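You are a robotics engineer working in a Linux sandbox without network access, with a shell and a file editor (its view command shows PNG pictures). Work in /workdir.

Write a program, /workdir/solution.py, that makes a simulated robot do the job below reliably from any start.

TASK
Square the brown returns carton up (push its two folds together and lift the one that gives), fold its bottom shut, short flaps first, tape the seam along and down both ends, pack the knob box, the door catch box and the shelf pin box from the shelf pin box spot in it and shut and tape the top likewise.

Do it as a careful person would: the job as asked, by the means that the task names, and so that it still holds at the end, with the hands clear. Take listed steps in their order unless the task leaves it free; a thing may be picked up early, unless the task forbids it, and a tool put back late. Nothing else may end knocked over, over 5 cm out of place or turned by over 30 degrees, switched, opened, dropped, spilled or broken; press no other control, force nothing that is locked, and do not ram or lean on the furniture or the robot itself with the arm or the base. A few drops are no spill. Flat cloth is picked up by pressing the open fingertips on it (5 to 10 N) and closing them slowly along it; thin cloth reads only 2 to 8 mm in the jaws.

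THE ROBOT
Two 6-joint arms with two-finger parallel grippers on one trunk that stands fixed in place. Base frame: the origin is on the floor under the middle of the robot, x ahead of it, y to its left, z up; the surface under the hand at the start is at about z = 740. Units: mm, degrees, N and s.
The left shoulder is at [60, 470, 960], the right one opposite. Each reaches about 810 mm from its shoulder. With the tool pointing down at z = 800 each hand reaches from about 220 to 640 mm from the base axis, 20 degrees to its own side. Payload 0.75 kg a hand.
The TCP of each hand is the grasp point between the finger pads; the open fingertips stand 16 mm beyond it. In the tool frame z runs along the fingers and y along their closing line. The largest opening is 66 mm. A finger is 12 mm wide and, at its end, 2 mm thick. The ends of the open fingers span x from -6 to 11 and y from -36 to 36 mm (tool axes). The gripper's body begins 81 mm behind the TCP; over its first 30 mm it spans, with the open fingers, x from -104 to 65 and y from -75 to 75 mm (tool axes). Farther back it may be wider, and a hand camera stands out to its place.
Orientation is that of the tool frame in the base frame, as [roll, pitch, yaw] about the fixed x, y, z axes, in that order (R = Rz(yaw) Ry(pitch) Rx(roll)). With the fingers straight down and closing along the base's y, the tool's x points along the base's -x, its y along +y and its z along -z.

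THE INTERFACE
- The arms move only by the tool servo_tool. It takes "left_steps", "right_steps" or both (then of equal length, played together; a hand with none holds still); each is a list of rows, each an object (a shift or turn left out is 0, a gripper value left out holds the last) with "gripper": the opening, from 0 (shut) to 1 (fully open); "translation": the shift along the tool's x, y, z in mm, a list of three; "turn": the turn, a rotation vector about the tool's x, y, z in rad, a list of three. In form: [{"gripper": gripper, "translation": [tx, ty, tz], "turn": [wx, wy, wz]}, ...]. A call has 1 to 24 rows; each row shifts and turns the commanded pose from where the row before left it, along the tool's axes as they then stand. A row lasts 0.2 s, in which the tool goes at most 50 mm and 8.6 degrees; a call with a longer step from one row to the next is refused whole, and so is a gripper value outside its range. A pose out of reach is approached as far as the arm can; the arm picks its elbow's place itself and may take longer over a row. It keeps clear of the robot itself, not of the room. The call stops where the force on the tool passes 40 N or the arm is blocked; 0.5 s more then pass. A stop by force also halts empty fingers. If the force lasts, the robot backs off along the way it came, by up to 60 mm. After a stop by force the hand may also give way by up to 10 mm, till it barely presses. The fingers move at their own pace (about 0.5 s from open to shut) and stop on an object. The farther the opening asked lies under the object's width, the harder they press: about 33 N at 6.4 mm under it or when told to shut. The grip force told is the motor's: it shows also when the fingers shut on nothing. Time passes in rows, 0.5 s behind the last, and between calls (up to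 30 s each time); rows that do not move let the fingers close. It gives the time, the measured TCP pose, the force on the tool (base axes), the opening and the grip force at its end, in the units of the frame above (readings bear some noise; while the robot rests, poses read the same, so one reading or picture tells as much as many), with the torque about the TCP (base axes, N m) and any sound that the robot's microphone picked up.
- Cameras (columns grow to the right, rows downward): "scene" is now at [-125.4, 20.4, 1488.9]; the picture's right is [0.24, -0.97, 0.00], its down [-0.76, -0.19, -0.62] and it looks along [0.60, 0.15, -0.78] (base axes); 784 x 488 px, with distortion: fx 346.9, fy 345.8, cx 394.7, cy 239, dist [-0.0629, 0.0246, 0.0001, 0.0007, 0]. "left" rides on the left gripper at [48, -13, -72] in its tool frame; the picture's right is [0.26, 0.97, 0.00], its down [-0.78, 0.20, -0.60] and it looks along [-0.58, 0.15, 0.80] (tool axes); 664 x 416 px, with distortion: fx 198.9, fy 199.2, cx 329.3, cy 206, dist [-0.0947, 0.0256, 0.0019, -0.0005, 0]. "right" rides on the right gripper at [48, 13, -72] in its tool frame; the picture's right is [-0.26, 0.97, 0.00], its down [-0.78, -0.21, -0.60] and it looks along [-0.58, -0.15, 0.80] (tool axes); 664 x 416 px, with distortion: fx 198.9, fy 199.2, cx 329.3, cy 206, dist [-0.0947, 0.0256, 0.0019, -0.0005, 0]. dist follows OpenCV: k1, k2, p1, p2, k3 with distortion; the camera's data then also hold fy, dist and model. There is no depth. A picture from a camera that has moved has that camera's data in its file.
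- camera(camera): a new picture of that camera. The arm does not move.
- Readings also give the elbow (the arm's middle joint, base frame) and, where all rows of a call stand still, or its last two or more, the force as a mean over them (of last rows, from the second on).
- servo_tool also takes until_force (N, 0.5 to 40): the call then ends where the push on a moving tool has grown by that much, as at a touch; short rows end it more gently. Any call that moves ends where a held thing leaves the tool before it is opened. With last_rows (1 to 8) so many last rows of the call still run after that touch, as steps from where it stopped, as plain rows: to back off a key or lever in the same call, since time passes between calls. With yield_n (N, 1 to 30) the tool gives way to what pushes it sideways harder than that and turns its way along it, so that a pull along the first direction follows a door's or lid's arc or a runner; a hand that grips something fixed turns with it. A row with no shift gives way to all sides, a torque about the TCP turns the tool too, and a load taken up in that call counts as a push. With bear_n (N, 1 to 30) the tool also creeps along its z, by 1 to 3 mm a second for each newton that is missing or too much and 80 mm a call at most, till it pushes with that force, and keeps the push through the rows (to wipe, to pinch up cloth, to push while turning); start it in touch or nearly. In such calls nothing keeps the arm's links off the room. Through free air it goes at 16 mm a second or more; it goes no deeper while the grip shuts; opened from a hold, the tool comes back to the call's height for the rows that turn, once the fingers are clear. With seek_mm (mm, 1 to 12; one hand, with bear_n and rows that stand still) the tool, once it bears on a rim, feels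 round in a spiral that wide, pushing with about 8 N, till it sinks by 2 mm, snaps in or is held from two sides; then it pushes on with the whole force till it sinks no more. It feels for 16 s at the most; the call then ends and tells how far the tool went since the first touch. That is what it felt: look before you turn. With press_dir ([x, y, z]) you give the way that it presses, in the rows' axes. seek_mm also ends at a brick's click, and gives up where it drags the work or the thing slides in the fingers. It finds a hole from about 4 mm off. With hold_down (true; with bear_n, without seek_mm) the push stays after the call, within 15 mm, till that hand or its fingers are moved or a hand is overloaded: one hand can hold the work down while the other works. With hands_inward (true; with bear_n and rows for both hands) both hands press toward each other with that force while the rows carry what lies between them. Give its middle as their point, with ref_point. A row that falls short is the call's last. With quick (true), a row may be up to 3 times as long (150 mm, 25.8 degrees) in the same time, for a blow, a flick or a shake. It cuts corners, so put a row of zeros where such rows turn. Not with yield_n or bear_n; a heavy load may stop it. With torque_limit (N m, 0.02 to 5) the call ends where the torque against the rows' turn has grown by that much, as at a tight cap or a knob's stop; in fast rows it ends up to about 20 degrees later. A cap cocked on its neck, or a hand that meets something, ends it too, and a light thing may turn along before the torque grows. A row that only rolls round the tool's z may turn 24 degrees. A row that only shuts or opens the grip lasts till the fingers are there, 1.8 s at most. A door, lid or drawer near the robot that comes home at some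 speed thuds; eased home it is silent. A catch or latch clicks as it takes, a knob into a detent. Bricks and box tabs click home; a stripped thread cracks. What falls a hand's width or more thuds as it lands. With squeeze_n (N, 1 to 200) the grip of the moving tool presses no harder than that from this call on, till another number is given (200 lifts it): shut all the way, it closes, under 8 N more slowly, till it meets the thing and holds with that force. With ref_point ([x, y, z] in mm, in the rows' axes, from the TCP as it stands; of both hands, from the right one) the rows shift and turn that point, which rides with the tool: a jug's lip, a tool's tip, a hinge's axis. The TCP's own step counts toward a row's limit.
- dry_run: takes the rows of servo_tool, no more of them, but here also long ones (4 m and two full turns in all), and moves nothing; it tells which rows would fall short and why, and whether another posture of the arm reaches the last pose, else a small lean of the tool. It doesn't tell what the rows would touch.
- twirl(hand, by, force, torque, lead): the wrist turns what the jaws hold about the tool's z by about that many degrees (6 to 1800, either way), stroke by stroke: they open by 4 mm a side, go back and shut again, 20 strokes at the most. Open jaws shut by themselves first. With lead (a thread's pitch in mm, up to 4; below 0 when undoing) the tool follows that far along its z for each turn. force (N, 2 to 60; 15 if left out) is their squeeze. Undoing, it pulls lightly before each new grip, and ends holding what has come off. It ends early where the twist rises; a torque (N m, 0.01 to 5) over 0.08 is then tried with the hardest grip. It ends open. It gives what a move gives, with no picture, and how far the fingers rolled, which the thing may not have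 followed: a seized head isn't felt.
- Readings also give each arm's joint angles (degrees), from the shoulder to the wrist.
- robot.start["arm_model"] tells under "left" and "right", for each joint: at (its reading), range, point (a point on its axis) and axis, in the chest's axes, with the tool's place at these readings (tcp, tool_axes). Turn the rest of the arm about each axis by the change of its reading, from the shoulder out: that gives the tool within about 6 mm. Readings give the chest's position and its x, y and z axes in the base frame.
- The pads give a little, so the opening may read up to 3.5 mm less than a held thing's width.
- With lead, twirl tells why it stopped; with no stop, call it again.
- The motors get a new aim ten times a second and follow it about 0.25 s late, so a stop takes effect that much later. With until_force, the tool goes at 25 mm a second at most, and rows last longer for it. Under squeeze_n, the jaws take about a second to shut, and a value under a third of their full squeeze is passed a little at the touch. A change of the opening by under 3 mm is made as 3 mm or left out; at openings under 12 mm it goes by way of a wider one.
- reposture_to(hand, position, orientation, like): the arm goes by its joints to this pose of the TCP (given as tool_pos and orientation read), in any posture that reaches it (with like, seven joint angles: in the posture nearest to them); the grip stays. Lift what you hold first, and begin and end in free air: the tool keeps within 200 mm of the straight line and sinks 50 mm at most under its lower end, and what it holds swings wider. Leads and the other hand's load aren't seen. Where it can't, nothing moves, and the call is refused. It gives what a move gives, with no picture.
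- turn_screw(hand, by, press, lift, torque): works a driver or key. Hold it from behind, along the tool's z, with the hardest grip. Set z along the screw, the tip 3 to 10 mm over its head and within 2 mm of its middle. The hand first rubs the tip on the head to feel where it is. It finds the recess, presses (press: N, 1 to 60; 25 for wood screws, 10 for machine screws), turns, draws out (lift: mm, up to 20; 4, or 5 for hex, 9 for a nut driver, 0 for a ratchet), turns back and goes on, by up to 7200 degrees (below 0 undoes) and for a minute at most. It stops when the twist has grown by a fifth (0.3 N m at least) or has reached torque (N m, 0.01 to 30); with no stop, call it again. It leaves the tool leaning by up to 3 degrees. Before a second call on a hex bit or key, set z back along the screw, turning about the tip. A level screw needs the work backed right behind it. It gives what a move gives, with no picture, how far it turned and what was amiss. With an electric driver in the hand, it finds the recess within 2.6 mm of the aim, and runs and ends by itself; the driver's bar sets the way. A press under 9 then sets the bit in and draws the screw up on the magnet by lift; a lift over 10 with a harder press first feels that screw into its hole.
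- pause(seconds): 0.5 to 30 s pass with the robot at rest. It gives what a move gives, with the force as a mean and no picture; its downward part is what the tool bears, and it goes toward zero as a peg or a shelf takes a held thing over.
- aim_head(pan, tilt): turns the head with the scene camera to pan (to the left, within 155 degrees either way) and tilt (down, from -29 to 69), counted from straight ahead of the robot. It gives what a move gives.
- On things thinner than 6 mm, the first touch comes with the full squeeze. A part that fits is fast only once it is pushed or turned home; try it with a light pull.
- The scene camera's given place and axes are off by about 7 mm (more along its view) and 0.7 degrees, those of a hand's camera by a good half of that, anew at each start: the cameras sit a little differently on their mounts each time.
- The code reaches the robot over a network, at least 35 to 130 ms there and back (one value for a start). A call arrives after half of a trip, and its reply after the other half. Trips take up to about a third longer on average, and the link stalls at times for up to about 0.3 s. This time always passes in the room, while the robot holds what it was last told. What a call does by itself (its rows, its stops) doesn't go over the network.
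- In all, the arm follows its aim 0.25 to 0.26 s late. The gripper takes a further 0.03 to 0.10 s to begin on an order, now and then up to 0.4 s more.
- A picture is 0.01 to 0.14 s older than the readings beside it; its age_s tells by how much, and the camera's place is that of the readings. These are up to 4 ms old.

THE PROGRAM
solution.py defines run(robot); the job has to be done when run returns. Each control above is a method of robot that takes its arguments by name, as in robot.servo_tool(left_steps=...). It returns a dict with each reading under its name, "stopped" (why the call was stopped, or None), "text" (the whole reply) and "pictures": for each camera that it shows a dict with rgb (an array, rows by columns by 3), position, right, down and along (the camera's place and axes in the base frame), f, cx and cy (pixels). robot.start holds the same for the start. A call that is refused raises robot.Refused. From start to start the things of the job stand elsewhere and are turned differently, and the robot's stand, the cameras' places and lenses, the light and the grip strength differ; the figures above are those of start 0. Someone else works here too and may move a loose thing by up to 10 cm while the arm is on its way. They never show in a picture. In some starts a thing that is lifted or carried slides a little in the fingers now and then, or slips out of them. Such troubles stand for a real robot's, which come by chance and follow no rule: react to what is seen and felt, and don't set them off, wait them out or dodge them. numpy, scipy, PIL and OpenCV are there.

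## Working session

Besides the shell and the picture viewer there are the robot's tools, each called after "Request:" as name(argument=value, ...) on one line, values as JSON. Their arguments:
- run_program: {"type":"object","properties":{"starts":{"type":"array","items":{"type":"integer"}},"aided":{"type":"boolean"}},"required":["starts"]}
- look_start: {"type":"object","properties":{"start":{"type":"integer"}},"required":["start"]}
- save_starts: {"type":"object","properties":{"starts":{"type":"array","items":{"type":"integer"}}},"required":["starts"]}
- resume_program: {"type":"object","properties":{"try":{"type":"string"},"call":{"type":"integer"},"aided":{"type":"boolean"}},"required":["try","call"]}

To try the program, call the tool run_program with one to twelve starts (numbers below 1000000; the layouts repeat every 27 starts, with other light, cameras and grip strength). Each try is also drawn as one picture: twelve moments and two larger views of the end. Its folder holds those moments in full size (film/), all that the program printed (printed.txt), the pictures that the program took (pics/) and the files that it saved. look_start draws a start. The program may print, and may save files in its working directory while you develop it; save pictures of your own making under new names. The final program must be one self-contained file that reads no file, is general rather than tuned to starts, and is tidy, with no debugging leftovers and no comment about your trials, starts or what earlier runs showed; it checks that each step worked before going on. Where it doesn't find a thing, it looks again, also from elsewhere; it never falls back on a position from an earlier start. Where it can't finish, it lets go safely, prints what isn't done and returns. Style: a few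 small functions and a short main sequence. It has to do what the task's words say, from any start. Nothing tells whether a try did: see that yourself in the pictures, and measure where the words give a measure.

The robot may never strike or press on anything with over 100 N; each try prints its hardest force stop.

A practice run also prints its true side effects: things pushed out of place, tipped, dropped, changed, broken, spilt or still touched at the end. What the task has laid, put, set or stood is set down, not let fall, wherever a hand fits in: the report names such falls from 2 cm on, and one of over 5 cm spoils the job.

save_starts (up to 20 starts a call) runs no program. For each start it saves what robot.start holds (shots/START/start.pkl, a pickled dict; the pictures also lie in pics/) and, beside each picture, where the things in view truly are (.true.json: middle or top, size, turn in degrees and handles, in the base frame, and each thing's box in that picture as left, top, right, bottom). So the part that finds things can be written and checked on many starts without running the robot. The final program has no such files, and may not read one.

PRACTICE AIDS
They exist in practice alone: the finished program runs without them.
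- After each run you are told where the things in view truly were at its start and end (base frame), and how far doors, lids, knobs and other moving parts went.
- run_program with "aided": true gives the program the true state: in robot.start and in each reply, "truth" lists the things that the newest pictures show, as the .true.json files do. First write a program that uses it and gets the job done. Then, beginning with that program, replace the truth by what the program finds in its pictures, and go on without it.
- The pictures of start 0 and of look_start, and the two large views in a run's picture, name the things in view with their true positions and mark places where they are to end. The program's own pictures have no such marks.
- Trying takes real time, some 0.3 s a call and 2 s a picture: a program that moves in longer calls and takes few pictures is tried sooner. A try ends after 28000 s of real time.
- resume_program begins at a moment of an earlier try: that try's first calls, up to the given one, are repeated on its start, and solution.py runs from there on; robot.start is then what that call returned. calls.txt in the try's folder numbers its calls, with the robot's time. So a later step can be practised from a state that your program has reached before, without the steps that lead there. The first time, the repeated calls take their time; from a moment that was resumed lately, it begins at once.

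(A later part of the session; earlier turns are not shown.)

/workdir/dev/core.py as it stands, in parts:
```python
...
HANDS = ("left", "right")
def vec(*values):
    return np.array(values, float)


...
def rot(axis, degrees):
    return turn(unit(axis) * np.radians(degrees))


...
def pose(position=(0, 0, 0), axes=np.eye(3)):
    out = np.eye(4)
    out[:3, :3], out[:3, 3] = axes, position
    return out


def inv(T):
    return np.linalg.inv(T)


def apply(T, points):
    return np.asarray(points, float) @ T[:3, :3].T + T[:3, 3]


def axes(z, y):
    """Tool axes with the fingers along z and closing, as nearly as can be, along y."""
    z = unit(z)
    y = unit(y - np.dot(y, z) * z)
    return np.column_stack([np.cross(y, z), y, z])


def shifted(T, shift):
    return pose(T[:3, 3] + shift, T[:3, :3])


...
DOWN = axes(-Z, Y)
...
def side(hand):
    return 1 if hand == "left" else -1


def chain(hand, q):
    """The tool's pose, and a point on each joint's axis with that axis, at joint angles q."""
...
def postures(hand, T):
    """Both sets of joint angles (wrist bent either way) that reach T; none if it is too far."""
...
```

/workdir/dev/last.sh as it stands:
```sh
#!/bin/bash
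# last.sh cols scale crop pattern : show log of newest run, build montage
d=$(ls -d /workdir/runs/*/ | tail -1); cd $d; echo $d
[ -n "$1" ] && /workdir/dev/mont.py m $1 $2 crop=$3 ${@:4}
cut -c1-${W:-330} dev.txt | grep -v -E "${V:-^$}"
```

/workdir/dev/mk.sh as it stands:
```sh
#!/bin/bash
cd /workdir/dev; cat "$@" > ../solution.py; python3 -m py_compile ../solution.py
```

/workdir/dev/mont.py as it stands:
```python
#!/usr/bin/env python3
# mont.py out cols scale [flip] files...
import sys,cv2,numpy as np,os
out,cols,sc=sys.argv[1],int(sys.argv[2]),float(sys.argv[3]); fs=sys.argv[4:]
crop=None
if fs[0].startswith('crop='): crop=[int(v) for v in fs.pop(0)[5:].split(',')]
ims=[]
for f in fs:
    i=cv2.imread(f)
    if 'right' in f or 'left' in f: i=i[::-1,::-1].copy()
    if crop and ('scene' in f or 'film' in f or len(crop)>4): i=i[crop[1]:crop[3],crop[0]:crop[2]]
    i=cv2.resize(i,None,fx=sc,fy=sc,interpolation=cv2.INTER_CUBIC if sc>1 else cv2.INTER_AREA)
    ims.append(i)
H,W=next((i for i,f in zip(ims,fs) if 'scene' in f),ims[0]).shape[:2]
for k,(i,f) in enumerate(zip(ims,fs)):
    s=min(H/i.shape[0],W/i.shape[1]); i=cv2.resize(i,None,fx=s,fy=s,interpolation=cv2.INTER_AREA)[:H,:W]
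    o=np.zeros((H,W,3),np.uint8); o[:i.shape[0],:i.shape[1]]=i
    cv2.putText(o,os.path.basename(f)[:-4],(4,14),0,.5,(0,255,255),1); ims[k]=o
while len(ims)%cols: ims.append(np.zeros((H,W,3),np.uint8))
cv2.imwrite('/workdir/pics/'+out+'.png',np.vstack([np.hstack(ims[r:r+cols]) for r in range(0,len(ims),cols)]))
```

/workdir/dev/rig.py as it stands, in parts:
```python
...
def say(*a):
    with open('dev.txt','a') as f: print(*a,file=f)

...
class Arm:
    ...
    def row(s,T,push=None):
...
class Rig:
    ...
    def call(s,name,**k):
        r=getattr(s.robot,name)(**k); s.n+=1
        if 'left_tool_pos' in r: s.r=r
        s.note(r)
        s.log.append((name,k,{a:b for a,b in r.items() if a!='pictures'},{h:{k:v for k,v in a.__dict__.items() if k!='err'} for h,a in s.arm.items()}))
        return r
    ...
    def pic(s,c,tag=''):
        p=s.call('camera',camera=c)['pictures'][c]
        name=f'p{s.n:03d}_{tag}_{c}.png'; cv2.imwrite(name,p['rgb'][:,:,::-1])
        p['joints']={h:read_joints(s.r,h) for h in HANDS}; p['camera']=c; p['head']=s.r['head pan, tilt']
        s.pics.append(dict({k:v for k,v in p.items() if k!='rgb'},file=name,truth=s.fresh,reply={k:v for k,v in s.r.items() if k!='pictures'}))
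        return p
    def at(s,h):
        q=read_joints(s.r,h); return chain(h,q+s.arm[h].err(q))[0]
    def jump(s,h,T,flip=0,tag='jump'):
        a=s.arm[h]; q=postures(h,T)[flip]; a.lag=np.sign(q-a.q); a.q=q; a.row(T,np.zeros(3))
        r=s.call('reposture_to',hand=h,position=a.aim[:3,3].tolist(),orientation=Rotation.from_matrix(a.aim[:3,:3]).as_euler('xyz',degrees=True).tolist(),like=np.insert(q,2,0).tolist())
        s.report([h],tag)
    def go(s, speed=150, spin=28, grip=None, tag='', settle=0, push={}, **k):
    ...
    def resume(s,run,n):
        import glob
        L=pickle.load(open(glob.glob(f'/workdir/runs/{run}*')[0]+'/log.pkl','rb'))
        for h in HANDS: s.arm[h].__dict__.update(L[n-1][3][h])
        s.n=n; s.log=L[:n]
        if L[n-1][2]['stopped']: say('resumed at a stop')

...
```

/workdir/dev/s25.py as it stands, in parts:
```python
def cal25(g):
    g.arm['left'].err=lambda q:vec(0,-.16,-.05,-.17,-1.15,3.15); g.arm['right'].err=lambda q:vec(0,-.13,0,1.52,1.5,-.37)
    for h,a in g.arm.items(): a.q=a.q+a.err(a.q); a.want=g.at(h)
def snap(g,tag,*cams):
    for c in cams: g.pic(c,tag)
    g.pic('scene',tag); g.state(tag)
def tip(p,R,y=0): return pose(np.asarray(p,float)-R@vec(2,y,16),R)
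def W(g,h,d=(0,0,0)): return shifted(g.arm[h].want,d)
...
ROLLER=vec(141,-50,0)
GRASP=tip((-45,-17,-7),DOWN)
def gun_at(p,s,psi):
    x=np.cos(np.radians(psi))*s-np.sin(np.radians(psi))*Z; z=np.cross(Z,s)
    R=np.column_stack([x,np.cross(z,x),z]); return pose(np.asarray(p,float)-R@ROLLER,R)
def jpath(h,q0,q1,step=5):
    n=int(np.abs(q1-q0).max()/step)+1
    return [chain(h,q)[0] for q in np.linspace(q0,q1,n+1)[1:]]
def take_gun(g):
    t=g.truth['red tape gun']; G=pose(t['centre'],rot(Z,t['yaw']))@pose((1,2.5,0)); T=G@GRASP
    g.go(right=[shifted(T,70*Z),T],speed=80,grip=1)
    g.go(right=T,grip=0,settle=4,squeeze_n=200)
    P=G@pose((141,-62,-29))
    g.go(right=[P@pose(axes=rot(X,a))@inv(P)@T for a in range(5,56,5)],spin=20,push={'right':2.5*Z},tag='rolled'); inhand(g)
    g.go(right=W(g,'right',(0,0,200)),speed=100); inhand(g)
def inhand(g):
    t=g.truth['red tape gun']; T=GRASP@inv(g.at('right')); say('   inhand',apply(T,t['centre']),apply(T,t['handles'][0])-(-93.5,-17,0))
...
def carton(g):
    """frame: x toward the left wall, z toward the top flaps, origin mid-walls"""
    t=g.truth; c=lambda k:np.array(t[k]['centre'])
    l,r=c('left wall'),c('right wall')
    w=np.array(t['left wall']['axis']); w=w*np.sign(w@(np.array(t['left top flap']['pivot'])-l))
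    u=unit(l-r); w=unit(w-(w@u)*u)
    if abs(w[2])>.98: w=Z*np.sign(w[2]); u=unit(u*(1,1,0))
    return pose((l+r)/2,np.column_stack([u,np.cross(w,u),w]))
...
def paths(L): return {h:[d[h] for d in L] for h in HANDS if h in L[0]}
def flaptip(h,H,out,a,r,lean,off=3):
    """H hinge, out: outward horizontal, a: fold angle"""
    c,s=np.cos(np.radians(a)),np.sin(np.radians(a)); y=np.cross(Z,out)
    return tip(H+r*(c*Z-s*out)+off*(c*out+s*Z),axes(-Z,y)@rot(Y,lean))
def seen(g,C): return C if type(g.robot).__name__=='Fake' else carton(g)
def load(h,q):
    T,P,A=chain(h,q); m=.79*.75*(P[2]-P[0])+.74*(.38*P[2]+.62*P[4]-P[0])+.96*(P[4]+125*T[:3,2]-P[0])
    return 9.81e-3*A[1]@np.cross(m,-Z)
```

View /workdir/pics/m.png

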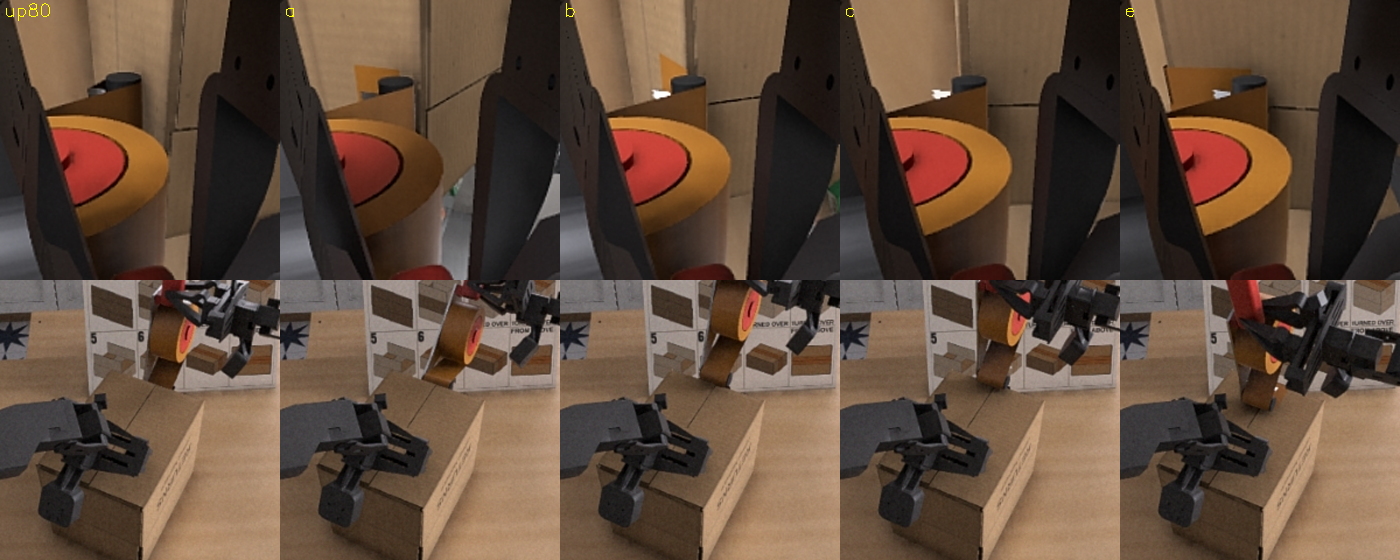

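```bash
cd /workdir/dev; cat > e19.py <<'E'
def main(g):
    cal25(g); g.resume('033',178); g.gun=1; snap(g,'s')
    C=carton(g); s=C[:3,0]; v=C[:3,1]; top=C[:3,3]+53*Z
    T=lambda a,z,psi: gun_at(top+a*s+z*Z,s,psi)@pose((0,-9,-3))@GRASP
    def step(tag,a,z,psi,fs,fz,pic=1,**k):
        r=g.go(right=T(a,z,psi),speed=40,push={'right':fs*s+fz*Z},tag=tag,**k)
        if pic: snap(g,tag,'right'); inhand(g)
        if r['stopped']: raise Exception('stop')
    g.go(left=W(g,'left'),push={'left':0*Z}); g.go(left=W(g,'left',(0,0,50)),grip=0)
    L=flaptip('left',C[:3,3]+51*Z+85*v+20*s,v,90,20,35)
    g.go(left=jpath('left',g.arm['left'].q,postures('left',shifted(L,50*Z))[0]),spin=40)
    g.go(left=L,speed=50); g.go(left=L,push={'left':-12*Z},settle=2); g.call('aim_head',pan=5,tilt=50)
    step('a',40,13,120,3,-2)
    step('b',115,13,140,3,-1)
    step('c',136,12,155,3,2)
    step('d',138,-10,165,-2,1)
    step('e',136,-60,165,-5,0)
    for psi in (150,140,130,120): step(f'f{psi}',136+max(0,135-psi)*.4,-60,psi,-4,0)
    step('g',145,-80,120,0,0)
    step('h',185,-70,130,0,2.5)
E
./mk.sh core.py rig.py s25.py e19.py; ./dry.py 033 178 v
```

```text
EXC
#180  l p[358 -18 930] q[  65   29   81  -27   46 -133] L8.8
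#181  l p[ 359  -20 1007] q[  65   24   74  -24   54 -138] L8.6
#183  l p[428  34 985] q[38 42 47 35 88 95] L9.7
#184  l p[426  35 929] q[38 43 56 36 80 89] L9.7
#185  l p[425  40 906] q[38 45 57 35 80 89] L9.8
#185 t287.9  l p[425  40 906] e[ -1.5   6.3 -36.3] a[2.9 2.5 0. ] F[ 0  0 20] g65.0 q[38 45 57 35 80 89] L9.8
  File "/workdir/solution.py", line 304, in main
    step('a',40,13,120,3,-2)
```

```bash
cd /workdir/dev; cat > an9.py <<'E'
from core import *
exec(open('s25.py').read())
np.set_printoptions(precision=0,suppress=True,linewidth=200)
KEY=np.array([(-150,-58,45),(-137,0,48),(-124,15,75),(-100,13,95),(40,13,110),(115,13,130),(137,10,150),(137,-60,155),(137,-60,125)],float)
def ev(sig,c,beta,flip,br,show=0):
    s=rot(Z,sig)@X; top=vec(*c,929); G=tip((-45,-17,-7),rot(Y,-beta)@rot(Z,180*flip)@DOWN); Q=[]; Ls=[]; xm=0
    for t in np.arange(0,len(KEY)-.99,.1):
        a,z,psi=[np.interp(t,range(len(KEY)),k) for k in KEY.T]; U=gun_at(top+a*s+z*Z,s,psi); P=postures('right',U@G)
        if not P: return print(sig,c,beta,flip,'far')
        q=P[br]; Q.append(q); Ls.append(load('right',q)+2.5e-3*np.hypot(*(U[:2,3]-(60,-470)))); xm=max(xm,apply(U,(33,8,-29))[0]+54*abs(s[0]))
    Q=np.array(Q); Ls=np.array(Ls)
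    print(sig,c,beta,flip,'L start %.1f end %.1f cut %.1f'%(Ls[:20].max(),Ls[40:].max(),Ls[-1]),'q4',Q[:,3].min().round(),Q[:,3].max().round(),'q5min',abs(Q[:,4]).min().round(),'q6',Q[:,5].min().round(),Q[:,5].max().round(),'q3min',Q[:,2].min().round(),'xmax %.0f'%xm)
    if show: print(Q[::10])
if __name__=='__main__':
  for sig in (135,143,150):
    for c in ((405,-42),(390,-100)):
        for a in ((25,0,0),(32,0,0),(0,1,1)): ev(sig,c,*a)
  ev(143,(390,-100),28,0,0,1)
E
python3 an9.py
```

```text
135 (405, -42) 25 0 L start 10.4 end 12.0 cut 10.5 q4 -84.0 88.0 q5min 17.0 q6 -169.0 180.0 q3min 52.0 xmax 653
135 (405, -42) 32 0 L start 10.6 end 12.3 cut 10.7 q4 -78.0 77.0 q5min 29.0 q6 -174.0 179.0 q3min 34.0 xmax 653
135 (405, -42) 0 1 L start 10.0 end 11.2 cut 10.1 q4 -50.0 68.0 q5min 25.0 q6 -118.0 81.0 q3min 83.0 xmax 653
135 (390, -100) 25 0 L start 9.9 end 10.8 cut 9.1 q4 -87.0 86.0 q5min 16.0 q6 -171.0 174.0 q3min 75.0 xmax 638
135 (390, -100) 32 0 L start 10.1 end 11.1 cut 9.3 q4 -81.0 76.0 q5min 27.0 q6 -175.0 177.0 q3min 65.0 xmax 638
135 (390, -100) 0 1 L start 9.4 end 10.0 cut 8.7 q4 -56.0 65.0 q5min 26.0 q6 -111.0 83.0 q3min 99.0 xmax 638
143 (405, -42) 25 0 L start 11.5 end 11.0 cut 9.6 q4 -91.0 80.0 q5min 17.0 q6 -173.0 175.0 q3min 67.0 xmax 679
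143 (405, -42) 32 0 L start 11.8 end 11.3 cut 9.8 q4 -83.0 71.0 q5min 28.0 q6 -176.0 177.0 q3min 57.0 xmax 679
143 (405, -42) 0 1 L start 10.9 end 10.3 cut 9.3 q4 -61.0 57.0 q5min 25.0 q6 -107.0 92.0 q3min 89.0 xmax 679
143 (390, -100) 25 0 L start 10.9 end 9.7 cut 8.2 q4 -93.0 80.0 q5min 15.0 q6 -171.0 173.0 q3min 74.0 xmax 664
143 (390, -100) 32 0 L start 11.2 end 10.0 cut 8.4 q4 -85.0 72.0 q5min 26.0 q6 -175.0 176.0 q3min 65.0 xmax 664
143 (390, -100) 0 1 L start 10.4 end 9.1 cut 7.9 q4 -65.0 56.0 q5min 27.0 q6 -102.0 92.0 q3min 95.0 xmax 664
150 (405, -42) 25 0 L start 12.4 end 10.1 cut 8.8 q4 -97.0 75.0 q5min 16.0 q6 -171.0 176.0 q3min 44.0 xmax 698
150 (405, -42) 32 0 L start 12.7 end 10.4 cut 9.0 q4 -88.0 67.0 q5min 27.0 q6 -176.0 177.0 q3min 22.0 xmax 698
150 (405, -42) 0 1 L start 11.7 end 9.5 cut 8.6 q4 -70.0 46.0 q5min 26.0 q6 -97.0 102.0 q3min 75.0 xmax 698
150 (390, -100) 25 0 L start 11.8 end 8.8 cut 7.4 q4 -98.0 76.0 q5min 14.0 q6 -165.0 179.0 q3min 56.0 xmax 683
150 (390, -100) 32 0 L start 12.1 end 9.1 cut 7.6 q4 -89.0 69.0 q5min 25.0 q6 -172.0 180.0 q3min 42.0 xmax 683
150 (390, -100) 0 1 L start 11.1 end 8.3 cut 7.2 q4 -72.0 46.0 q5min 27.0 q6 -94.0 100.0 q3min 82.0 xmax 683
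143 (390, -100) 28 0 L start 11.0 end 9.9 cut 8.3 q4 -89.0 76.0 q5min 20.0 q6 -174.0 175.0 q3min 71.0 xmax 664
[[  -0.   40.   71.   76.   69.  124.]
 [   1.   32.   71.   73.   68.  130.]
 [  12.   10.   86.   60.   51.  122.]
 [  27.   -3.   99.   43.   31.  125.]
 [  65.   -8.  106.  -47.   28. -148.]
 [  90.    7.   96.  -73.   54. -132.]
 [ 100.   22.   88.  -83.   68. -136.]
 [ 101.   32.   91.  -89.   70. -126.]
 [  90.   11.  103.  -80.   49. -116.]]
```

```bash
cd /workdir/dev; python3 - <<'E'
s=open('s25.py').read()
s=s.replace("GRASP=tip((-45,-17,-7),DOWN)","GRASP=tip((-45,-17,-7),rot(Z,180)@DOWN)")
s+='''def leaning(d,lean): return axes(-Z,np.cross(Z,d))@rot(Y,lean)
def onflap(H,out,a,r,R,off=3):
    c,s=np.cos(np.radians(a)),np.sin(np.radians(a))
    return tip(H+r*(c*Z-s*out)+off*(c*out+s*Z),R)
def jq(g,h,*q,**k): g.jump(h,chain(h,q)[0],int(q[4]<0),**k)
'''
open('s25.py','w').write(s)
s=open('rig.py').read()
s=s.replace("def jump(s,h,T,flip=0,tag='jump'):","def jump(s,h,T,flip=0,tag='jump',push=0*Z):").replace("a.row(T,np.zeros(3))","a.row(T,push)")
open('rig.py','w').write(s)
E
cat > e20.py <<'E'
SIG=140; GOAL=(395,-78)
def main(g):
    cal25(g); g.resume('027',107); snap(g,'s')
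    C=carton(g); f=g.truth['front bottom flap']; ax=np.array(f['axis']); ax*=np.sign(ax[1]); yaw=np.degrees(np.arctan2(ax[1],ax[0])); say(yaw)
    T=tip(np.array(f['pivot'])+58*Z,axes(-Z,np.cross(ax,Z))@rot(Y,12))
    g.go(left=W(g,'left',(-30,200,0)),right=shifted(T,45*Z),grip={'right':.6},spin=40)
    g.go(right=T,speed=60); g.go(right=T,grip=0,settle=4,squeeze_n=200)
    P=pose(C[:3,3]); goal=vec(*GOAL,C[2,3])
    g.go(right=[pose(P[:3,3]+k*(goal-P[:3,3]),rot(Z,k*(SIG-yaw)))@inv(P)@T for k in np.linspace(0,1,20)[1:]],tag='yaw')
    g.go(right=W(g,'right'),grip=.6,settle=3); g.go(right=W(g,'right',(0,0,40))); snap(g,'yawed')
    C=seen(g,pose(goal,rot(Z,SIG-yaw)@C[:3,:3])); s,v=C[:3,:2].T; H={h:C[:3,3]+51*Z+85*side(h)*v for h in HANDS}
    R={'left':leaning(v+1.1*s,40),'right':leaning(-v,30)}
    F=lambda a,off=5,r=58:{h:onflap(H[h],side(h)*v,a,r,R[h],off) for h in HANDS}
    g.go(right=W(g,'right',(-20,-60,0)))
    for h,T in F(0,40).items(): g.jump(h,shifted(T,20*Z))
    g.go(**F(0,30),grip=0)
    g.go(**paths([F(a) for a in range(0,91,10)]),speed=60)
    g.go(**F(90),push={h:-6*Z for h in HANDS},settle=2); g.call('pause',seconds=15)
    g.go(**paths([F(a) for a in range(80,29,-10)]),push={h:0*Z for h in HANDS},speed=60); snap(g,'rel')
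    g.go(left=W(g,'left',(0,60,80)),right=W(g,'right',(80,-200,30)))
    C=seen(g,C); s=C[:3,0]; top=C[:3,3]+58*Z
    L=lambda z: tip(top+40*s+z*Z,leaning(-s,-35))
    g.jump('left',L(90)); g.go(left=L(70),grip=1,settle=2); g.go(left=L(0),speed=40); g.go(left=L(0),push={'left':-14*Z},settle=3); snap(g,'hold')
    g.gun=1; C=seen(g,C); s,v=C[:3,:2].T; top=C[:3,3]+53*Z
    t=g.truth['red tape gun']; G=pose(t['centre'],rot(Z,t['yaw']))
    g.jump('right',shifted(G@GRASP,200*Z))
    take_gun(g)
    for q in ((-25,10,90,75,70,130),(-10,0,100,60,15,120),(-5,5,100,-55,-35,70)): jq(g,'right',*q,push=2.5*Z); g.pic('scene','j'); inhand(g)
    T=lambda a,z,psi: gun_at(top+a*s+z*Z,s,psi)@GRASP
    g.go(right=T(-165,40,60),tag='over'); snap(g,'over','left','right'); inhand(g)
E
./mk.sh core.py rig.py s25.py e20.py; ./dry.py 027 107 v | tail -n +9; python3 - <<'E'
import json,glob,numpy as np
o=[]
for i in range(27):
    for f in glob.glob(f'/workdir/shots/{i}/pics/*scene*.true.json'):
        d=json.load(open(f)); d=d if isinstance(d,list) else d.get('things',d)
        for t in d:
            if 'gun' in t['name']:
                c=np.array(t['centre'][:2]); y=np.radians(t['yaw']); p=c-45*np.array([np.cos(y),np.sin(y)])-17*np.array([-np.sin(y),np.cos(y)])
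                o.append((i,round(t['yaw']-np.degrees(np.arctan2(p[1]+470,p[0]-60)))))
print(o)
E
```

```text
#116  r p[ 320 -208 1044] q[39  3 91 10 87 79] L5.8
#117 jump l p[ 475   25 1009] q[ 38  33  61  32  61 123] L9.4
#117 t170.6 jump l p[ 475   25 1009] e[ 1.1 -3.8 -6.5] a[-0.   0.5  0.2] F[-10  11  -8] g0.0 q[ 38  33  61  32  61 123] L9.4
  File "/workdir/solution.py", line 311, in main
    for h,T in F(0,40).items(): g.jump(h,shifted(T,20*Z))

[(0, -6), (1, 28), (3, 5), (6, 23), (11, 37), (12, 38), (17, 5), (19, 49), (25, 28)]
```

```bash
cd /workdir/dev; sed -i "s/'right':leaning(-v,30)/'right':leaning(v,-35)/" e20.py; ./mk.sh core.py rig.py s25.py e20.py; ./dry.py 027 107 v | tail -n +10
```

```text
#118 jump r p[ 307 -181 1023] q[ 49 -16 121  -1  37  -1] L4.2
#119  l p[466  20 982] q[ 40  33  66  32  57 122] L9.4
#119  r p[ 314 -172  989] q[ 49 -11 122  -1  33  -1] L4.6
#120  l p[408 -46 929] q[ 49  36  70  30  46 128] L9.7
#120  r p[ 370 -105  934] q[ 50   9 110  -1  26   0] L6.7
#121  l p[406 -43 914] q[ 49  38  70  30  46 128] L9.7
#121  r p[ 368 -108  925] q[ 50  10 111  -1  26   0] L6.7
#123  l p[ 434  -19 1005] q[ 45  31  64  29  54 128] L9.4
#123  r p[ 348 -132  998] q[ 50  -2 112  -1  34   0] L5.7
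#125  l p[ 432   43 1082] q[ 40  21  66  29  64 128] L8.4
#125  r p[ 434 -330 1020] q[ 10  -8 113  27  49 -53] L5.0
#126 jump l p[ 359  -52 1032] q[ 65  29  61 -16  60  25] L9.2
#127  l p[ 357  -48 1004] q[ 65  29  66 -17  56  27] L9.1
#128  l p[356 -47 934] q[ 65  31  76 -20  45  32] L9.2
#129  l p[353 -40 903] q[ 65  34  77 -19  45  32] L9.3
#131 jump r p[ 378 -577  974] q[-19  -1 108  -2  72 152] L5.2
#132  r p[ 371 -570  770] q[-18  21 125  -2  34 153] L6.0
#133  r p[ 371 -570  770] q[-18  21 125  -2  34 153] L6.0
#134 rolled r p[ 386 -622  796] q[-42  47  87  30  92 117] L8.1
#135  r p[ 386 -623 1010] q[-42  25  80  34 115 132] L7.4
#136 jump r p[ 555 -499 1144] q[-25   9  90  74  68 130] L6.9
#138 jump r p[ 595 -518 1160] q[-10  -1 100  58  13 120] L6.4
#140 jump r p[ 618 -422 1189] q[ -5   6 100 -57 -37  70] L7.0
#142 over r p[ 610 -268 1115] q[  7  18  95 -70 -50  90] L8.0
dry ok
```

Request:
resume_program(try="027_start25", call=107, aided=true)

```text
start 25: the program ran to its end; ended at 239 s after 33 calls; force stops 0; side effects: returns back bottom is still touched; returns front bottom is still touched; returns gun is still touched; picture: runs/034_start25/film.png
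truly, at the start (base frame, mm): knob box middle [308.0, 162.0, 759.0], turned 34.0 degrees; brown returns carton inside top [365.0, -105.0, 828.0], turned -90.0 degrees; door catch box middle [406.0, 102.0, 755.0], turned 98.0 degrees; shelf pin box middle [520.0, 120.0, 757.0], turned -81.0 degrees; brown returns carton back wall middle [410.0, -275.0, 752.0], turned to 178.0 degrees (shut 90.0, open 0.0); brown returns carton back bottom flap middle [316.0, -275.0, 752.0], turned to 0.0 degrees (shut 90.0, open 0.0); brown returns carton back top flap middle [504.0, -275.0, 752.0], turned to 0.0 degrees (shut 90.0, open 0.0); brown returns carton left wall middle [410.0, -70.0, 749.0], turned to 2.0 degrees (shut 90.0, open 0.0); brown returns carton front bottom flap middle [316.0, -105.0, 742.0], turned to 0.0 degrees (shut 90.0, open 0.0); brown returns carton front top flap middle [504.0, -105.0, 742.0], turned to 0.0 degrees (shut 90.0, open 0.0); brown returns carton left bottom flap middle [320.0, -70.0, 749.0], turned to 0.0 degrees (shut 90.0, open 0.0); brown returns carton left top flap middle [500.0, -70.0, 749.0], turned to 0.0 degrees (shut 90.0, open 0.0); red tape gun middle [420.0, -550.0, 769.0], turned 10.0 degrees; carton leaflet middle [780.0, -190.0, 873.0], turned -90.0 degrees
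truly, at the end (base frame, mm): brown returns carton middle [343.0, -144.0, 876.0], turned -42.0 degrees; knob box middle [282.0, 351.0, 759.0], turned -91.0 degrees; brown returns carton inside top [401.0, -79.0, 921.0], turned -42.0 degrees; door catch box middle [379.0, 355.0, 755.0], turned 90.0 degrees; shelf pin box middle [474.0, 357.0, 757.0], turned -90.0 degrees; brown returns carton left bottom flap middle [343.0, -29.0, 923.0], turned to 90.4 degrees (shut 90.0, open 0.0); brown returns carton front bottom flap middle [372.0, -112.0, 927.0], turned to 90.3 degrees (shut 90.0, open 0.0); red tape gun middle [624.0, -509.0, 1184.0], turned -6.0 degrees; brown returns carton back bottom flap middle [433.0, -49.0, 927.0], turned to 90.3 degrees (shut 90.0, open 0.0); brown returns carton left wall middle [311.0, 1.0, 876.0], turned to 88.6 degrees (shut 90.0, open 0.0); brown returns carton back wall middle [461.0, -17.0, 876.0], turned to 91.4 degrees (shut 90.0, open 0.0); brown returns carton right bottom flap middle [461.0, -132.0, 923.0], turned to 90.9 degrees (shut 90.0, open 0.0); brown returns carton left top flap middle [311.0, 1.0, 787.0], turned to 0.0 degrees (shut 90.0, open 0.0); brown returns carton front top flap middle [343.0, -144.0, 783.0], turned to 0.7 degrees (shut 90.0, open 0.0); brown returns carton back top flap middle [461.0, -18.0, 783.0], turned to 1.5 degrees (shut 90.0, open 0.0)
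truly, parts that move: brown returns carton back wall turns from 90 (shut) to 0 (open) degrees: 178 at the start, 91.3 to 178 on the way, 91.4 at the end; brown returns carton back bottom flap turns from 90 (shut) to 0 (open) degrees: 0 at the start, -1.5 to 90.3 on the way, 90.3 at the end; brown returns carton back top flap turns from 90 (shut) to 0 (open) degrees: 0 at the start, -0.5 to 1.6 on the way, 1.5 at the end; brown returns carton left wall turns from 90 (shut) to 0 (open) degrees: 2 at the start, 2 to 88.7 on the way, 88.6 at the end; brown returns carton front bottom flap turns from 90 (shut) to 0 (open) degrees: 0 at the start, -1.5 to 90.3 on the way, 90.3 at the end; brown returns carton front top flap turns from 90 (shut) to 0 (open) degrees: 0 at the start, 0 to 2.9 on the way, 0.7 at the end; brown returns carton left bottom flap turns from 90 (shut) to 0 (open) degrees: 0 at the start, 0 to 96.8 on the way, 90.4 at the end; brown returns carton left top flap turns from 90 (shut) to 0 (open) degrees: 0 at the start, 0 to 0 on the way, 0 at the end
EXC
```

```bash
cd /workdir/dev; W=170 ./last.sh 3 0.6 0,0,784,416 'p*_rel_scene*' 'p*_over_*' 'p*_j_scene*' | grep -v -E '^#1(09|1[0-9]|2[3-7])'
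```

```text
/workdir/runs/034_start25/
   T s insid[386, -1, 921] (-87.0, None)  left [381, 117, 876] 87.7  right[392, -126, 876] 87.7  back [473, -4, 876] 92.3  bb=-2 fb=-2 lb=97 rb=98 bt=-0 ft=2 lt=0 rt=0
92.86240522611176
   T yawed insid[399, -78, 921] (-41.0, None)  left [309, 0, 876] 87.7  right[493, -160, 876] 87.7  back [460, -17, 876] 92.3  bb=-1 fb=0 lb=88 rb=91 bt=1 ft=1 lt=0 rt=0
#120 t191.5  l p[430 -42 953] e[12.4  5.8  9.7] a[-0.7 -1.1  1.3] F[5 2 9] g0.0 q[ 48  36  66  30  47 127] L9.8
#120 t191.5  r p[ 379 -105  950] e[0.6 1.1 4.1] a[ 0.3 -0.7  0.5] F[-1 -2  8] g0.0 q[ 49   8 109  -1  26  -1] L6.7
#121 t192.7  l p[427 -43 944] e[9.9 4.5 0.6] a[-0.4 -0.7  1.1] F[ 7 -1 11] g0.0 q[ 48  37  67  30  46 127] L9.8
#121 t192.7  r p[ 378 -105  947] e[-0.1  1.   0.6] a[-0.  -0.5  0.5] F[-2 -4 12] g0.0 q[ 49   8 109  -2  26   0] L6.7
   T rel insid[399, -81, 921] (-42.0, None)  left [310, -1, 876] 88.7  right[492, -163, 876] 88.7  back [460, -19, 876] 91.3  bb=53 fb=53 lb=88 rb=91 bt=0 ft=2 lt=0
#128 t217.9  l p[364 -54 961] e[-1.  -3.1 12.6] a[-1.4 -0.8 -0.3] F[ 0 -1 11] g65.2 q[ 64  30  73 -18  45  28] L9.2
#129 t219.2  l p[365 -53 948] e[-0.1 -2.6  0.2] a[-0.5 -0.4 -0.3] F[ 2 -5 22] g65.0 q[ 64  31  74 -18  44  28] L9.3
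   T hold insid[401, -80, 921] (-42.0, None)  left [311, 0, 876] 88.7  right[493, -162, 876] 88.7  back [461, -17, 876] 91.3  bb=90 fb=90 lb=90 rb=91 bt=1 ft=1 lt=0
#131 t222.7 jump r p[ 378 -576  978] e[ 1.8 -0.8 -0.1] a[-0.3 -0.   0.1] F[-7  2 -3] g0.0 q[-18  -2 109  -2  72 152] L5.1
#132 t226.0  r p[ 375 -571  775] e[-2.3  1.  -2.8] a[-0.1  0.5 -0.2] F[1 0 4] g66.1 q[-18  20 125  -2  34 153] L6.0
#133 t228.0  r p[ 374 -571  774] e[-2.8  1.1 -4. ] a[-0.1  0.4  0.3] F[-2  1  4] g21.8 q[-18  21 125  -2  34 153] L6.0
#134 t232.9 rolled r p[ 386 -623  797] e[-0.5 -0.9 -1.9] a[-0.4  0.6 -0.4] F[-7  6  0] g21.8 q[-42  47  88  29  91 118] L8.1
   inhand [ 1.5 -3.1  8.1] [ 0.5 -2.4  6.7]
#135 t235.5  r p[ 386 -624  995] e[-0.4 -2.1 -3.8] a[-0.   1.1 -0.4] F[  0   0 -10] g21.8 q[-42  27  81  33 115 132] L7.5
   inhand [ 1.3 -4.2  8.2] [ 1.3 -3.3  7.3]
#136 t237.3 jump r p[ 559 -503 1127] e[ 1.4 -0.9 -6. ] a[0.3 1.1 0. ] F[11 -6 -3] g21.8 q[-25  11  90  73  69 131] L7.0
   inhand [ 2.9 -7.   4.7] [ 2.7 -6.5  3.4]
#138 t239.3 jump r p[ 602 -519 1144] e[ 2.   0.8 -5.2] a[-0.6  0.3  0.4] F[10 -3 -4] g21.8 q[-10   1 100  60  13 118] L6.6
   inhand [-2.2 -6.5 -0.4] [-2.3 -5.9 -1. ]
Traceback (most recent call last):
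  File "solution.py", line 228, in run
    try: main(g)
         ~~~~^^^
  File "solution.py", line 324, in main
    for q in ((-25,10,90,75,70,130),(-10,0,100,60,15,120),(-5,5,100,-55,-35,70)): jq(g,'right',*q,push=2.5*Z); g.pic('scene','j'); inhand(g)
                                                                                  ~~^^^^^^^^^^^^^^^^^^^^^^^^^
  File "solution.py", line 296, in jq
    def jq(g,h,*q,**k): g.jump(h,chain(h,q)[0],int(q[4]<0),**k)
                        ~~~~~~^^^^^^^^^^^^^^^^^^^^^^^^^^^^^^^^^
  File "solution.py", line 175, in jump
    r=s.call('reposture_to',hand=h,position=a.aim[:3,3].tolist(),orientation=Rotation.from_matrix(a.aim[:3,:3]).as_euler('xyz',degrees=True).tolist(),like=np.insert(q,2,0
  File "solution.py", line 159, in call
    r=getattr(s.robot,name)(**k); s.n+=1
Refused: it found no way there; nothing moved[ WARN:0@0.018] global loadsave.cpp:275 findDecoder imread_('p*_over_*'): can't open/read file: check file path/integrity
Traceback (most recent call last):
  File "/workdir/dev/mont.py", line 12, in <module>
    i=cv2.resize(i,None,fx=sc,fy=sc,interpolation=cv2.INTER_CUBIC if sc>1 else cv2.INTER_AREA)
cv2.error: OpenCV(4.12.0) /io/opencv/modules/imgproc/src/resize.cpp:4208: error: (-215:Assertion failed) !ssize.empty() in function 'resize'
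```

View /workdir/pics/m.png

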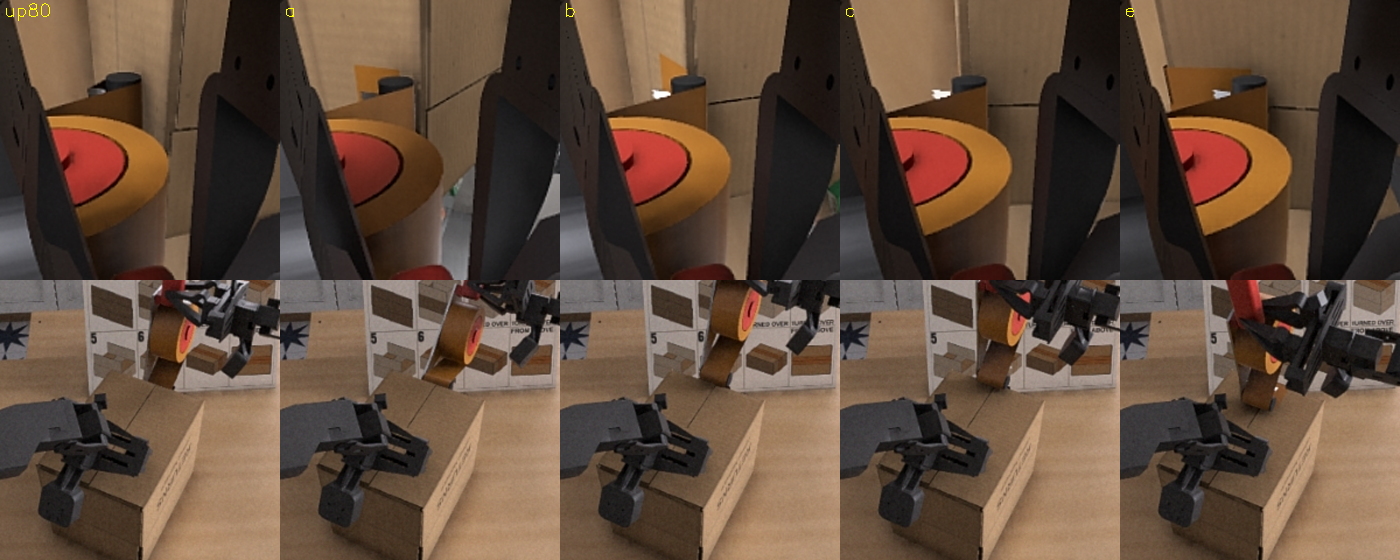

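```bash
cd /workdir/dev; cat > e21.py <<'E'
def main(g):
    cal25(g); g.resume('034',139); g.gun=1; g.call('aim_head',pan=-5,tilt=46); snap(g,'s')
    C=carton(g); s,v=C[:3,:2].T; top=C[:3,3]+53*Z
    T=lambda a,z,psi: gun_at(top+a*s+z*Z,s,psi)@FIX@GRASP
    Q=[g.arm['right'].q,vec(-10,-5,100,0,20,100),vec(-10,-5,100,0,3.5,100)]; Q2=[vec(-10,-5,100,0,-3.5,100),vec(-10,-5,100,0,-20,100)]
    FIX=np.eye(4); Q2.append(postures('right',T(-165,40,60))[1])
    J=lambda Q:sum([jpath('right',a,b) for a,b in zip(Q,Q[1:])],[])
    g.go(right=J(Q)+[chain('right',Q2[0])[0]]+J(Q2),spin=38,tag='over'); snap(g,'over','left','right'); inhand(g)
    def step(tag,a,z,psi,fs,fz,pic=1,**k):
        nonlocal FIX
        if type(g.robot).__name__!='Fake': FIX=pose(-apply(GRASP@inv(g.at('right')),g.truth['red tape gun']['handles'][0])+(-93.5,-17,0))
        r=g.go(right=T(a,z,psi),speed=40,push={'right':fs*s+fz*Z},tag=tag,**k)
        if pic: snap(g,tag,'left'); inhand(g)
        if r['stopped']: raise Exception('stop')
    step('off',-152,-58,45,0,4,0)
    step('press',-136,-58,45,7,4,settle=2)
    step('up',-136,0,48,7,5)
    step('edge',-131,16,75,3,4,0)
    step('on',-105,13,95,3,0,0)
    step('top',-70,13,100,3,-1)
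    g.go(left=W(g,'left'),push={'left':0*Z}); g.go(left=W(g,'left',25*s+50*Z),grip=0)
    L=tip(top+68*v+25*s+5*Z,leaning(-v-.45*s,-42))
    g.go(left=[W(g,'left',60*v),shifted(L,40*Z)],spin=35)
    g.go(left=L,speed=50); g.go(left=L,push={'left':-12*Z},settle=2); snap(g,'side')
E
./mk.sh core.py rig.py s25.py e21.py; ./dry.py 034 139 v
```

```text
#143 over r p[ 612 -276 1115] q[  6  17  95 -69 -49  88] L8.0
#147 off r p[ 627 -295  980] q[  4  33 100 -57 -60  83] L8.7
#148 press r p[ 604 -266  996] q[  7  29 103 -55 -60  81] L8.4
#151 up r p[ 601 -262 1071] q[  7  21 101 -60 -54  88] L8.0
#154 edge r p[ 545 -223 1133] q[ 15   7 108 -58 -43  64] L6.9
#155 on r p[ 478 -165 1137] q[ 28  -1 116 -43 -33  32] L6.1
#156 r p[ 440 -131 1135] e[-7.9  2.5  2.1] a[-0.2 -0.3  0.7] F[10 -3 -4] g21.8 q[ 37  -3 119 -27 -29  13] L5.8
#159  l p[363 -50 934] q[ 64  32  74 -18  45  29] L9.3
#160  l p[ 343  -31 1004] q[ 65  23  76 -17  51  27] L8.6
#161  l p[433  -4 980] q[ 40  41  52  41  74 -78] L9.9
#162  l p[432  -2 934] q[ 40  43  59  42  69 -83] L9.9
#163  l p[430   2 907] q[ 40  45  60  41  69 -83] L9.9
dry ok
```

Request:
resume_program(try="034_start25", call=139, aided=true)

```text
start 25: the program ran to its end; ended at 273 s after 25 calls; force stops 0; side effects: returns back bottom is still touched; returns gun is still touched; picture: runs/035_start25/film.png
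truly, at the start (base frame, mm): knob box middle [308.0, 162.0, 759.0], turned 34.0 degrees; brown returns carton inside top [365.0, -105.0, 828.0], turned -90.0 degrees; door catch box middle [406.0, 102.0, 755.0], turned 98.0 degrees; shelf pin box middle [520.0, 120.0, 757.0], turned -81.0 degrees; brown returns carton back wall middle [410.0, -275.0, 752.0], turned to 178.0 degrees (shut 90.0, open 0.0); brown returns carton back bottom flap middle [316.0, -275.0, 752.0], turned to 0.0 degrees (shut 90.0, open 0.0); brown returns carton back top flap middle [504.0, -275.0, 752.0], turned to 0.0 degrees (shut 90.0, open 0.0); brown returns carton left wall middle [410.0, -70.0, 749.0], turned to 2.0 degrees (shut 90.0, open 0.0); brown returns carton front bottom flap middle [316.0, -105.0, 742.0], turned to 0.0 degrees (shut 90.0, open 0.0); brown returns carton front top flap middle [504.0, -105.0, 742.0], turned to 0.0 degrees (shut 90.0, open 0.0); brown returns carton left bottom flap middle [320.0, -70.0, 749.0], turned to 0.0 degrees (shut 90.0, open 0.0); brown returns carton left top flap middle [500.0, -70.0, 749.0], turned to 0.0 degrees (shut 90.0, open 0.0); red tape gun middle [420.0, -550.0, 769.0], turned 10.0 degrees; carton leaflet middle [780.0, -190.0, 873.0], turned -90.0 degrees
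truly, at the end (base frame, mm): brown returns carton middle [342.0, -144.0, 876.0], turned -42.0 degrees; knob box middle [282.0, 351.0, 759.0], turned -91.0 degrees; brown returns carton inside top [400.0, -79.0, 921.0], turned -42.0 degrees; door catch box middle [379.0, 355.0, 755.0], turned 90.0 degrees; shelf pin box middle [474.0, 357.0, 757.0], turned -90.0 degrees; brown returns carton back bottom flap middle [432.0, -49.0, 927.0], turned to 90.3 degrees (shut 90.0, open 0.0); red tape gun middle [469.0, -142.0, 1089.0], turned -45.0 degrees; brown returns carton back wall middle [461.0, -17.0, 876.0], turned to 91.4 degrees (shut 90.0, open 0.0); brown returns carton left bottom flap middle [343.0, -28.0, 923.0], turned to 90.4 degrees (shut 90.0, open 0.0); brown returns carton front bottom flap middle [371.0, -112.0, 927.0], turned to 90.3 degrees (shut 90.0, open 0.0); brown returns carton left wall middle [311.0, 1.0, 876.0], turned to 88.6 degrees (shut 90.0, open 0.0); brown returns carton left top flap middle [311.0, 1.0, 787.0], turned to 0.0 degrees (shut 90.0, open 0.0); brown returns carton front top flap middle [342.0, -143.0, 783.0], turned to 1.4 degrees (shut 90.0, open 0.0); carton leaflet middle [780.0, -190.0, 873.0], turned -90.0 degrees
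truly, parts that move: brown returns carton back wall turns from 90 (shut) to 0 (open) degrees: 178 at the start, 91.3 to 178 on the way, 91.4 at the end; brown returns carton back bottom flap turns from 90 (shut) to 0 (open) degrees: 0 at the start, -1.5 to 90.3 on the way, 90.3 at the end; brown returns carton back top flap turns from 90 (shut) to 0 (open) degrees: 0 at the start, -0.5 to 1.6 on the way, 1.5 at the end; brown returns carton left wall turns from 90 (shut) to 0 (open) degrees: 2 at the start, 2 to 88.7 on the way, 88.6 at the end; brown returns carton front bottom flap turns from 90 (shut) to 0 (open) degrees: 0 at the start, -1.5 to 90.3 on the way, 90.3 at the end; brown returns carton front top flap turns from 90 (shut) to 0 (open) degrees: 0 at the start, 0 to 2.9 on the way, 1.4 at the end; brown returns carton left bottom flap turns from 90 (shut) to 0 (open) degrees: 0 at the start, 0 to 96.8 on the way, 90.4 at the end; brown returns carton left top flap turns from 90 (shut) to 0 (open) degrees: 0 at the start, 0 to 0 on the way, 0 at the end
```

```bash
cd /workdir/dev; W=170 V='^   T [^s]' ./last.sh 3 0.6 0,0,664,416 'p*_over_scene*' 'p*_up_scene*' 'p*_side_scene*' 'p*_over_left*' 'p*_up_left*' 'p*_top_left*'
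```

```text
/workdir/runs/035_start25/
   T s insid[401, -79, 921] (-42.0, None)  left [311, 1, 876] 88.6  right[493, -162, 876] 88.6  back [461, -17, 876] 91.4  red t[624, -509, 1184] (-6.0, 73) [[597.0, -523
#143 t248.7 over r p[ 609 -278 1115] e[-0.7  0.6  0. ] a[-0.1 -0.2  0.2] F[-10  -2  -4] g21.8 q[  6  17  96 -69 -49  88] L7.9
   inhand [-4.3  7.8  4.1] [-3.9  8.3  3.8]
#147 t252.9 off r p[ 622 -284  985] e[ 0.2 -0.1  1.2] a[-0.4 -0.7  0. ] F[-2  1 -1] g21.8 q[  5  32 100 -56 -59  82] L8.6
#148 t254.4 press r p[ 607 -268  978] e[-1.6  4.1 -2.7] a[-1.5 -1.5  0.5] F[ 14  -3 -10] g21.8 q[  7  31 104 -53 -59  78] L8.4
   inhand [-6.7  7.7  4.5] [-6.8  6.4  4.3]
#151 t257.0 up r p[ 603 -260 1045] e[-2.6  8.8 -0.9] a[-1.7 -1.5  1.4] F[  3  -3 -10] g22.0 q[  8  22 102 -59 -53  84] L8.1
   inhand [-7.2  8.5  4.5] [-6.4  5.7  4.1]
#154 t260.3 edge r p[ 549 -215 1111] e[-2.   5.6 -2.4] a[-0.1  0.2  1. ] F[11  2 -7] g21.8 q[ 16   9 108 -57 -43  63] L7.1
#155 t263.3 on r p[ 479 -156 1131] e[-3.   3.6  2.2] a[ 0.2 -0.   0.6] F[10  4 -1] g21.8 q[ 30   0 115 -40 -33  30] L6.2
    !! 155  {'heard': 'rip'}
#156 t265.2 top r p[ 441 -124 1132] e[-2.8  2.7  1. ] a[-0.   0.2  0.5] F[ 9  4 -3] g21.8 q[ 38  -2 118 -25 -29  11] L6.0
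    !! 156  {'heard': 'rip'}
   inhand [1.5 9.3 3.1] [1.3 7.4 1.9]
#159 t266.1  l p[365 -53 948] e[-0.1 -2.5 -0. ] a[-0.2 -0.4 -0.4] F[-3  2  6] g65.0 q[ 64  31  73 -18  45  28] L9.3
#160 t267.6  l p[347 -33 996] e[-0.2  0.7 -2.7] a[ 0.3  0.3 -0.2] F[  6 -10   0] g0.0 q[ 65  24  75 -17  50  27] L8.7
#161 t270.6  l p[432  -4 989] e[0.9 0.6 2. ] a[-0.1 -0.1  0.2] F[-13  10  -3] g0.0 q[ 40  40  53  40  74 -78] L9.8
#162 t271.9  l p[432  -4 949] e[0.8 0.3 1.7] a[-0.2 -0.1  0.1] F[ 2 -2  4] g0.0 q[ 40  41  58  42  69 -83] L9.9
#163 t273.1  l p[433  -4 948] e[1.6 0.2 0.8] a[-0.4  0.1  0.3] F[ 1  1 16] g0.0 q[ 40  42  58  42  69 -83] L9.9
   T side insid[400, -79, 921] (-42.0, None)  left [311, 1, 876] 88.6  back [461, -17, 876] 91.4  red t[469, -142, 1089] (-45.0, 89) [[444.0, -119.0, 1178.0]] bb=90 fb=90
```

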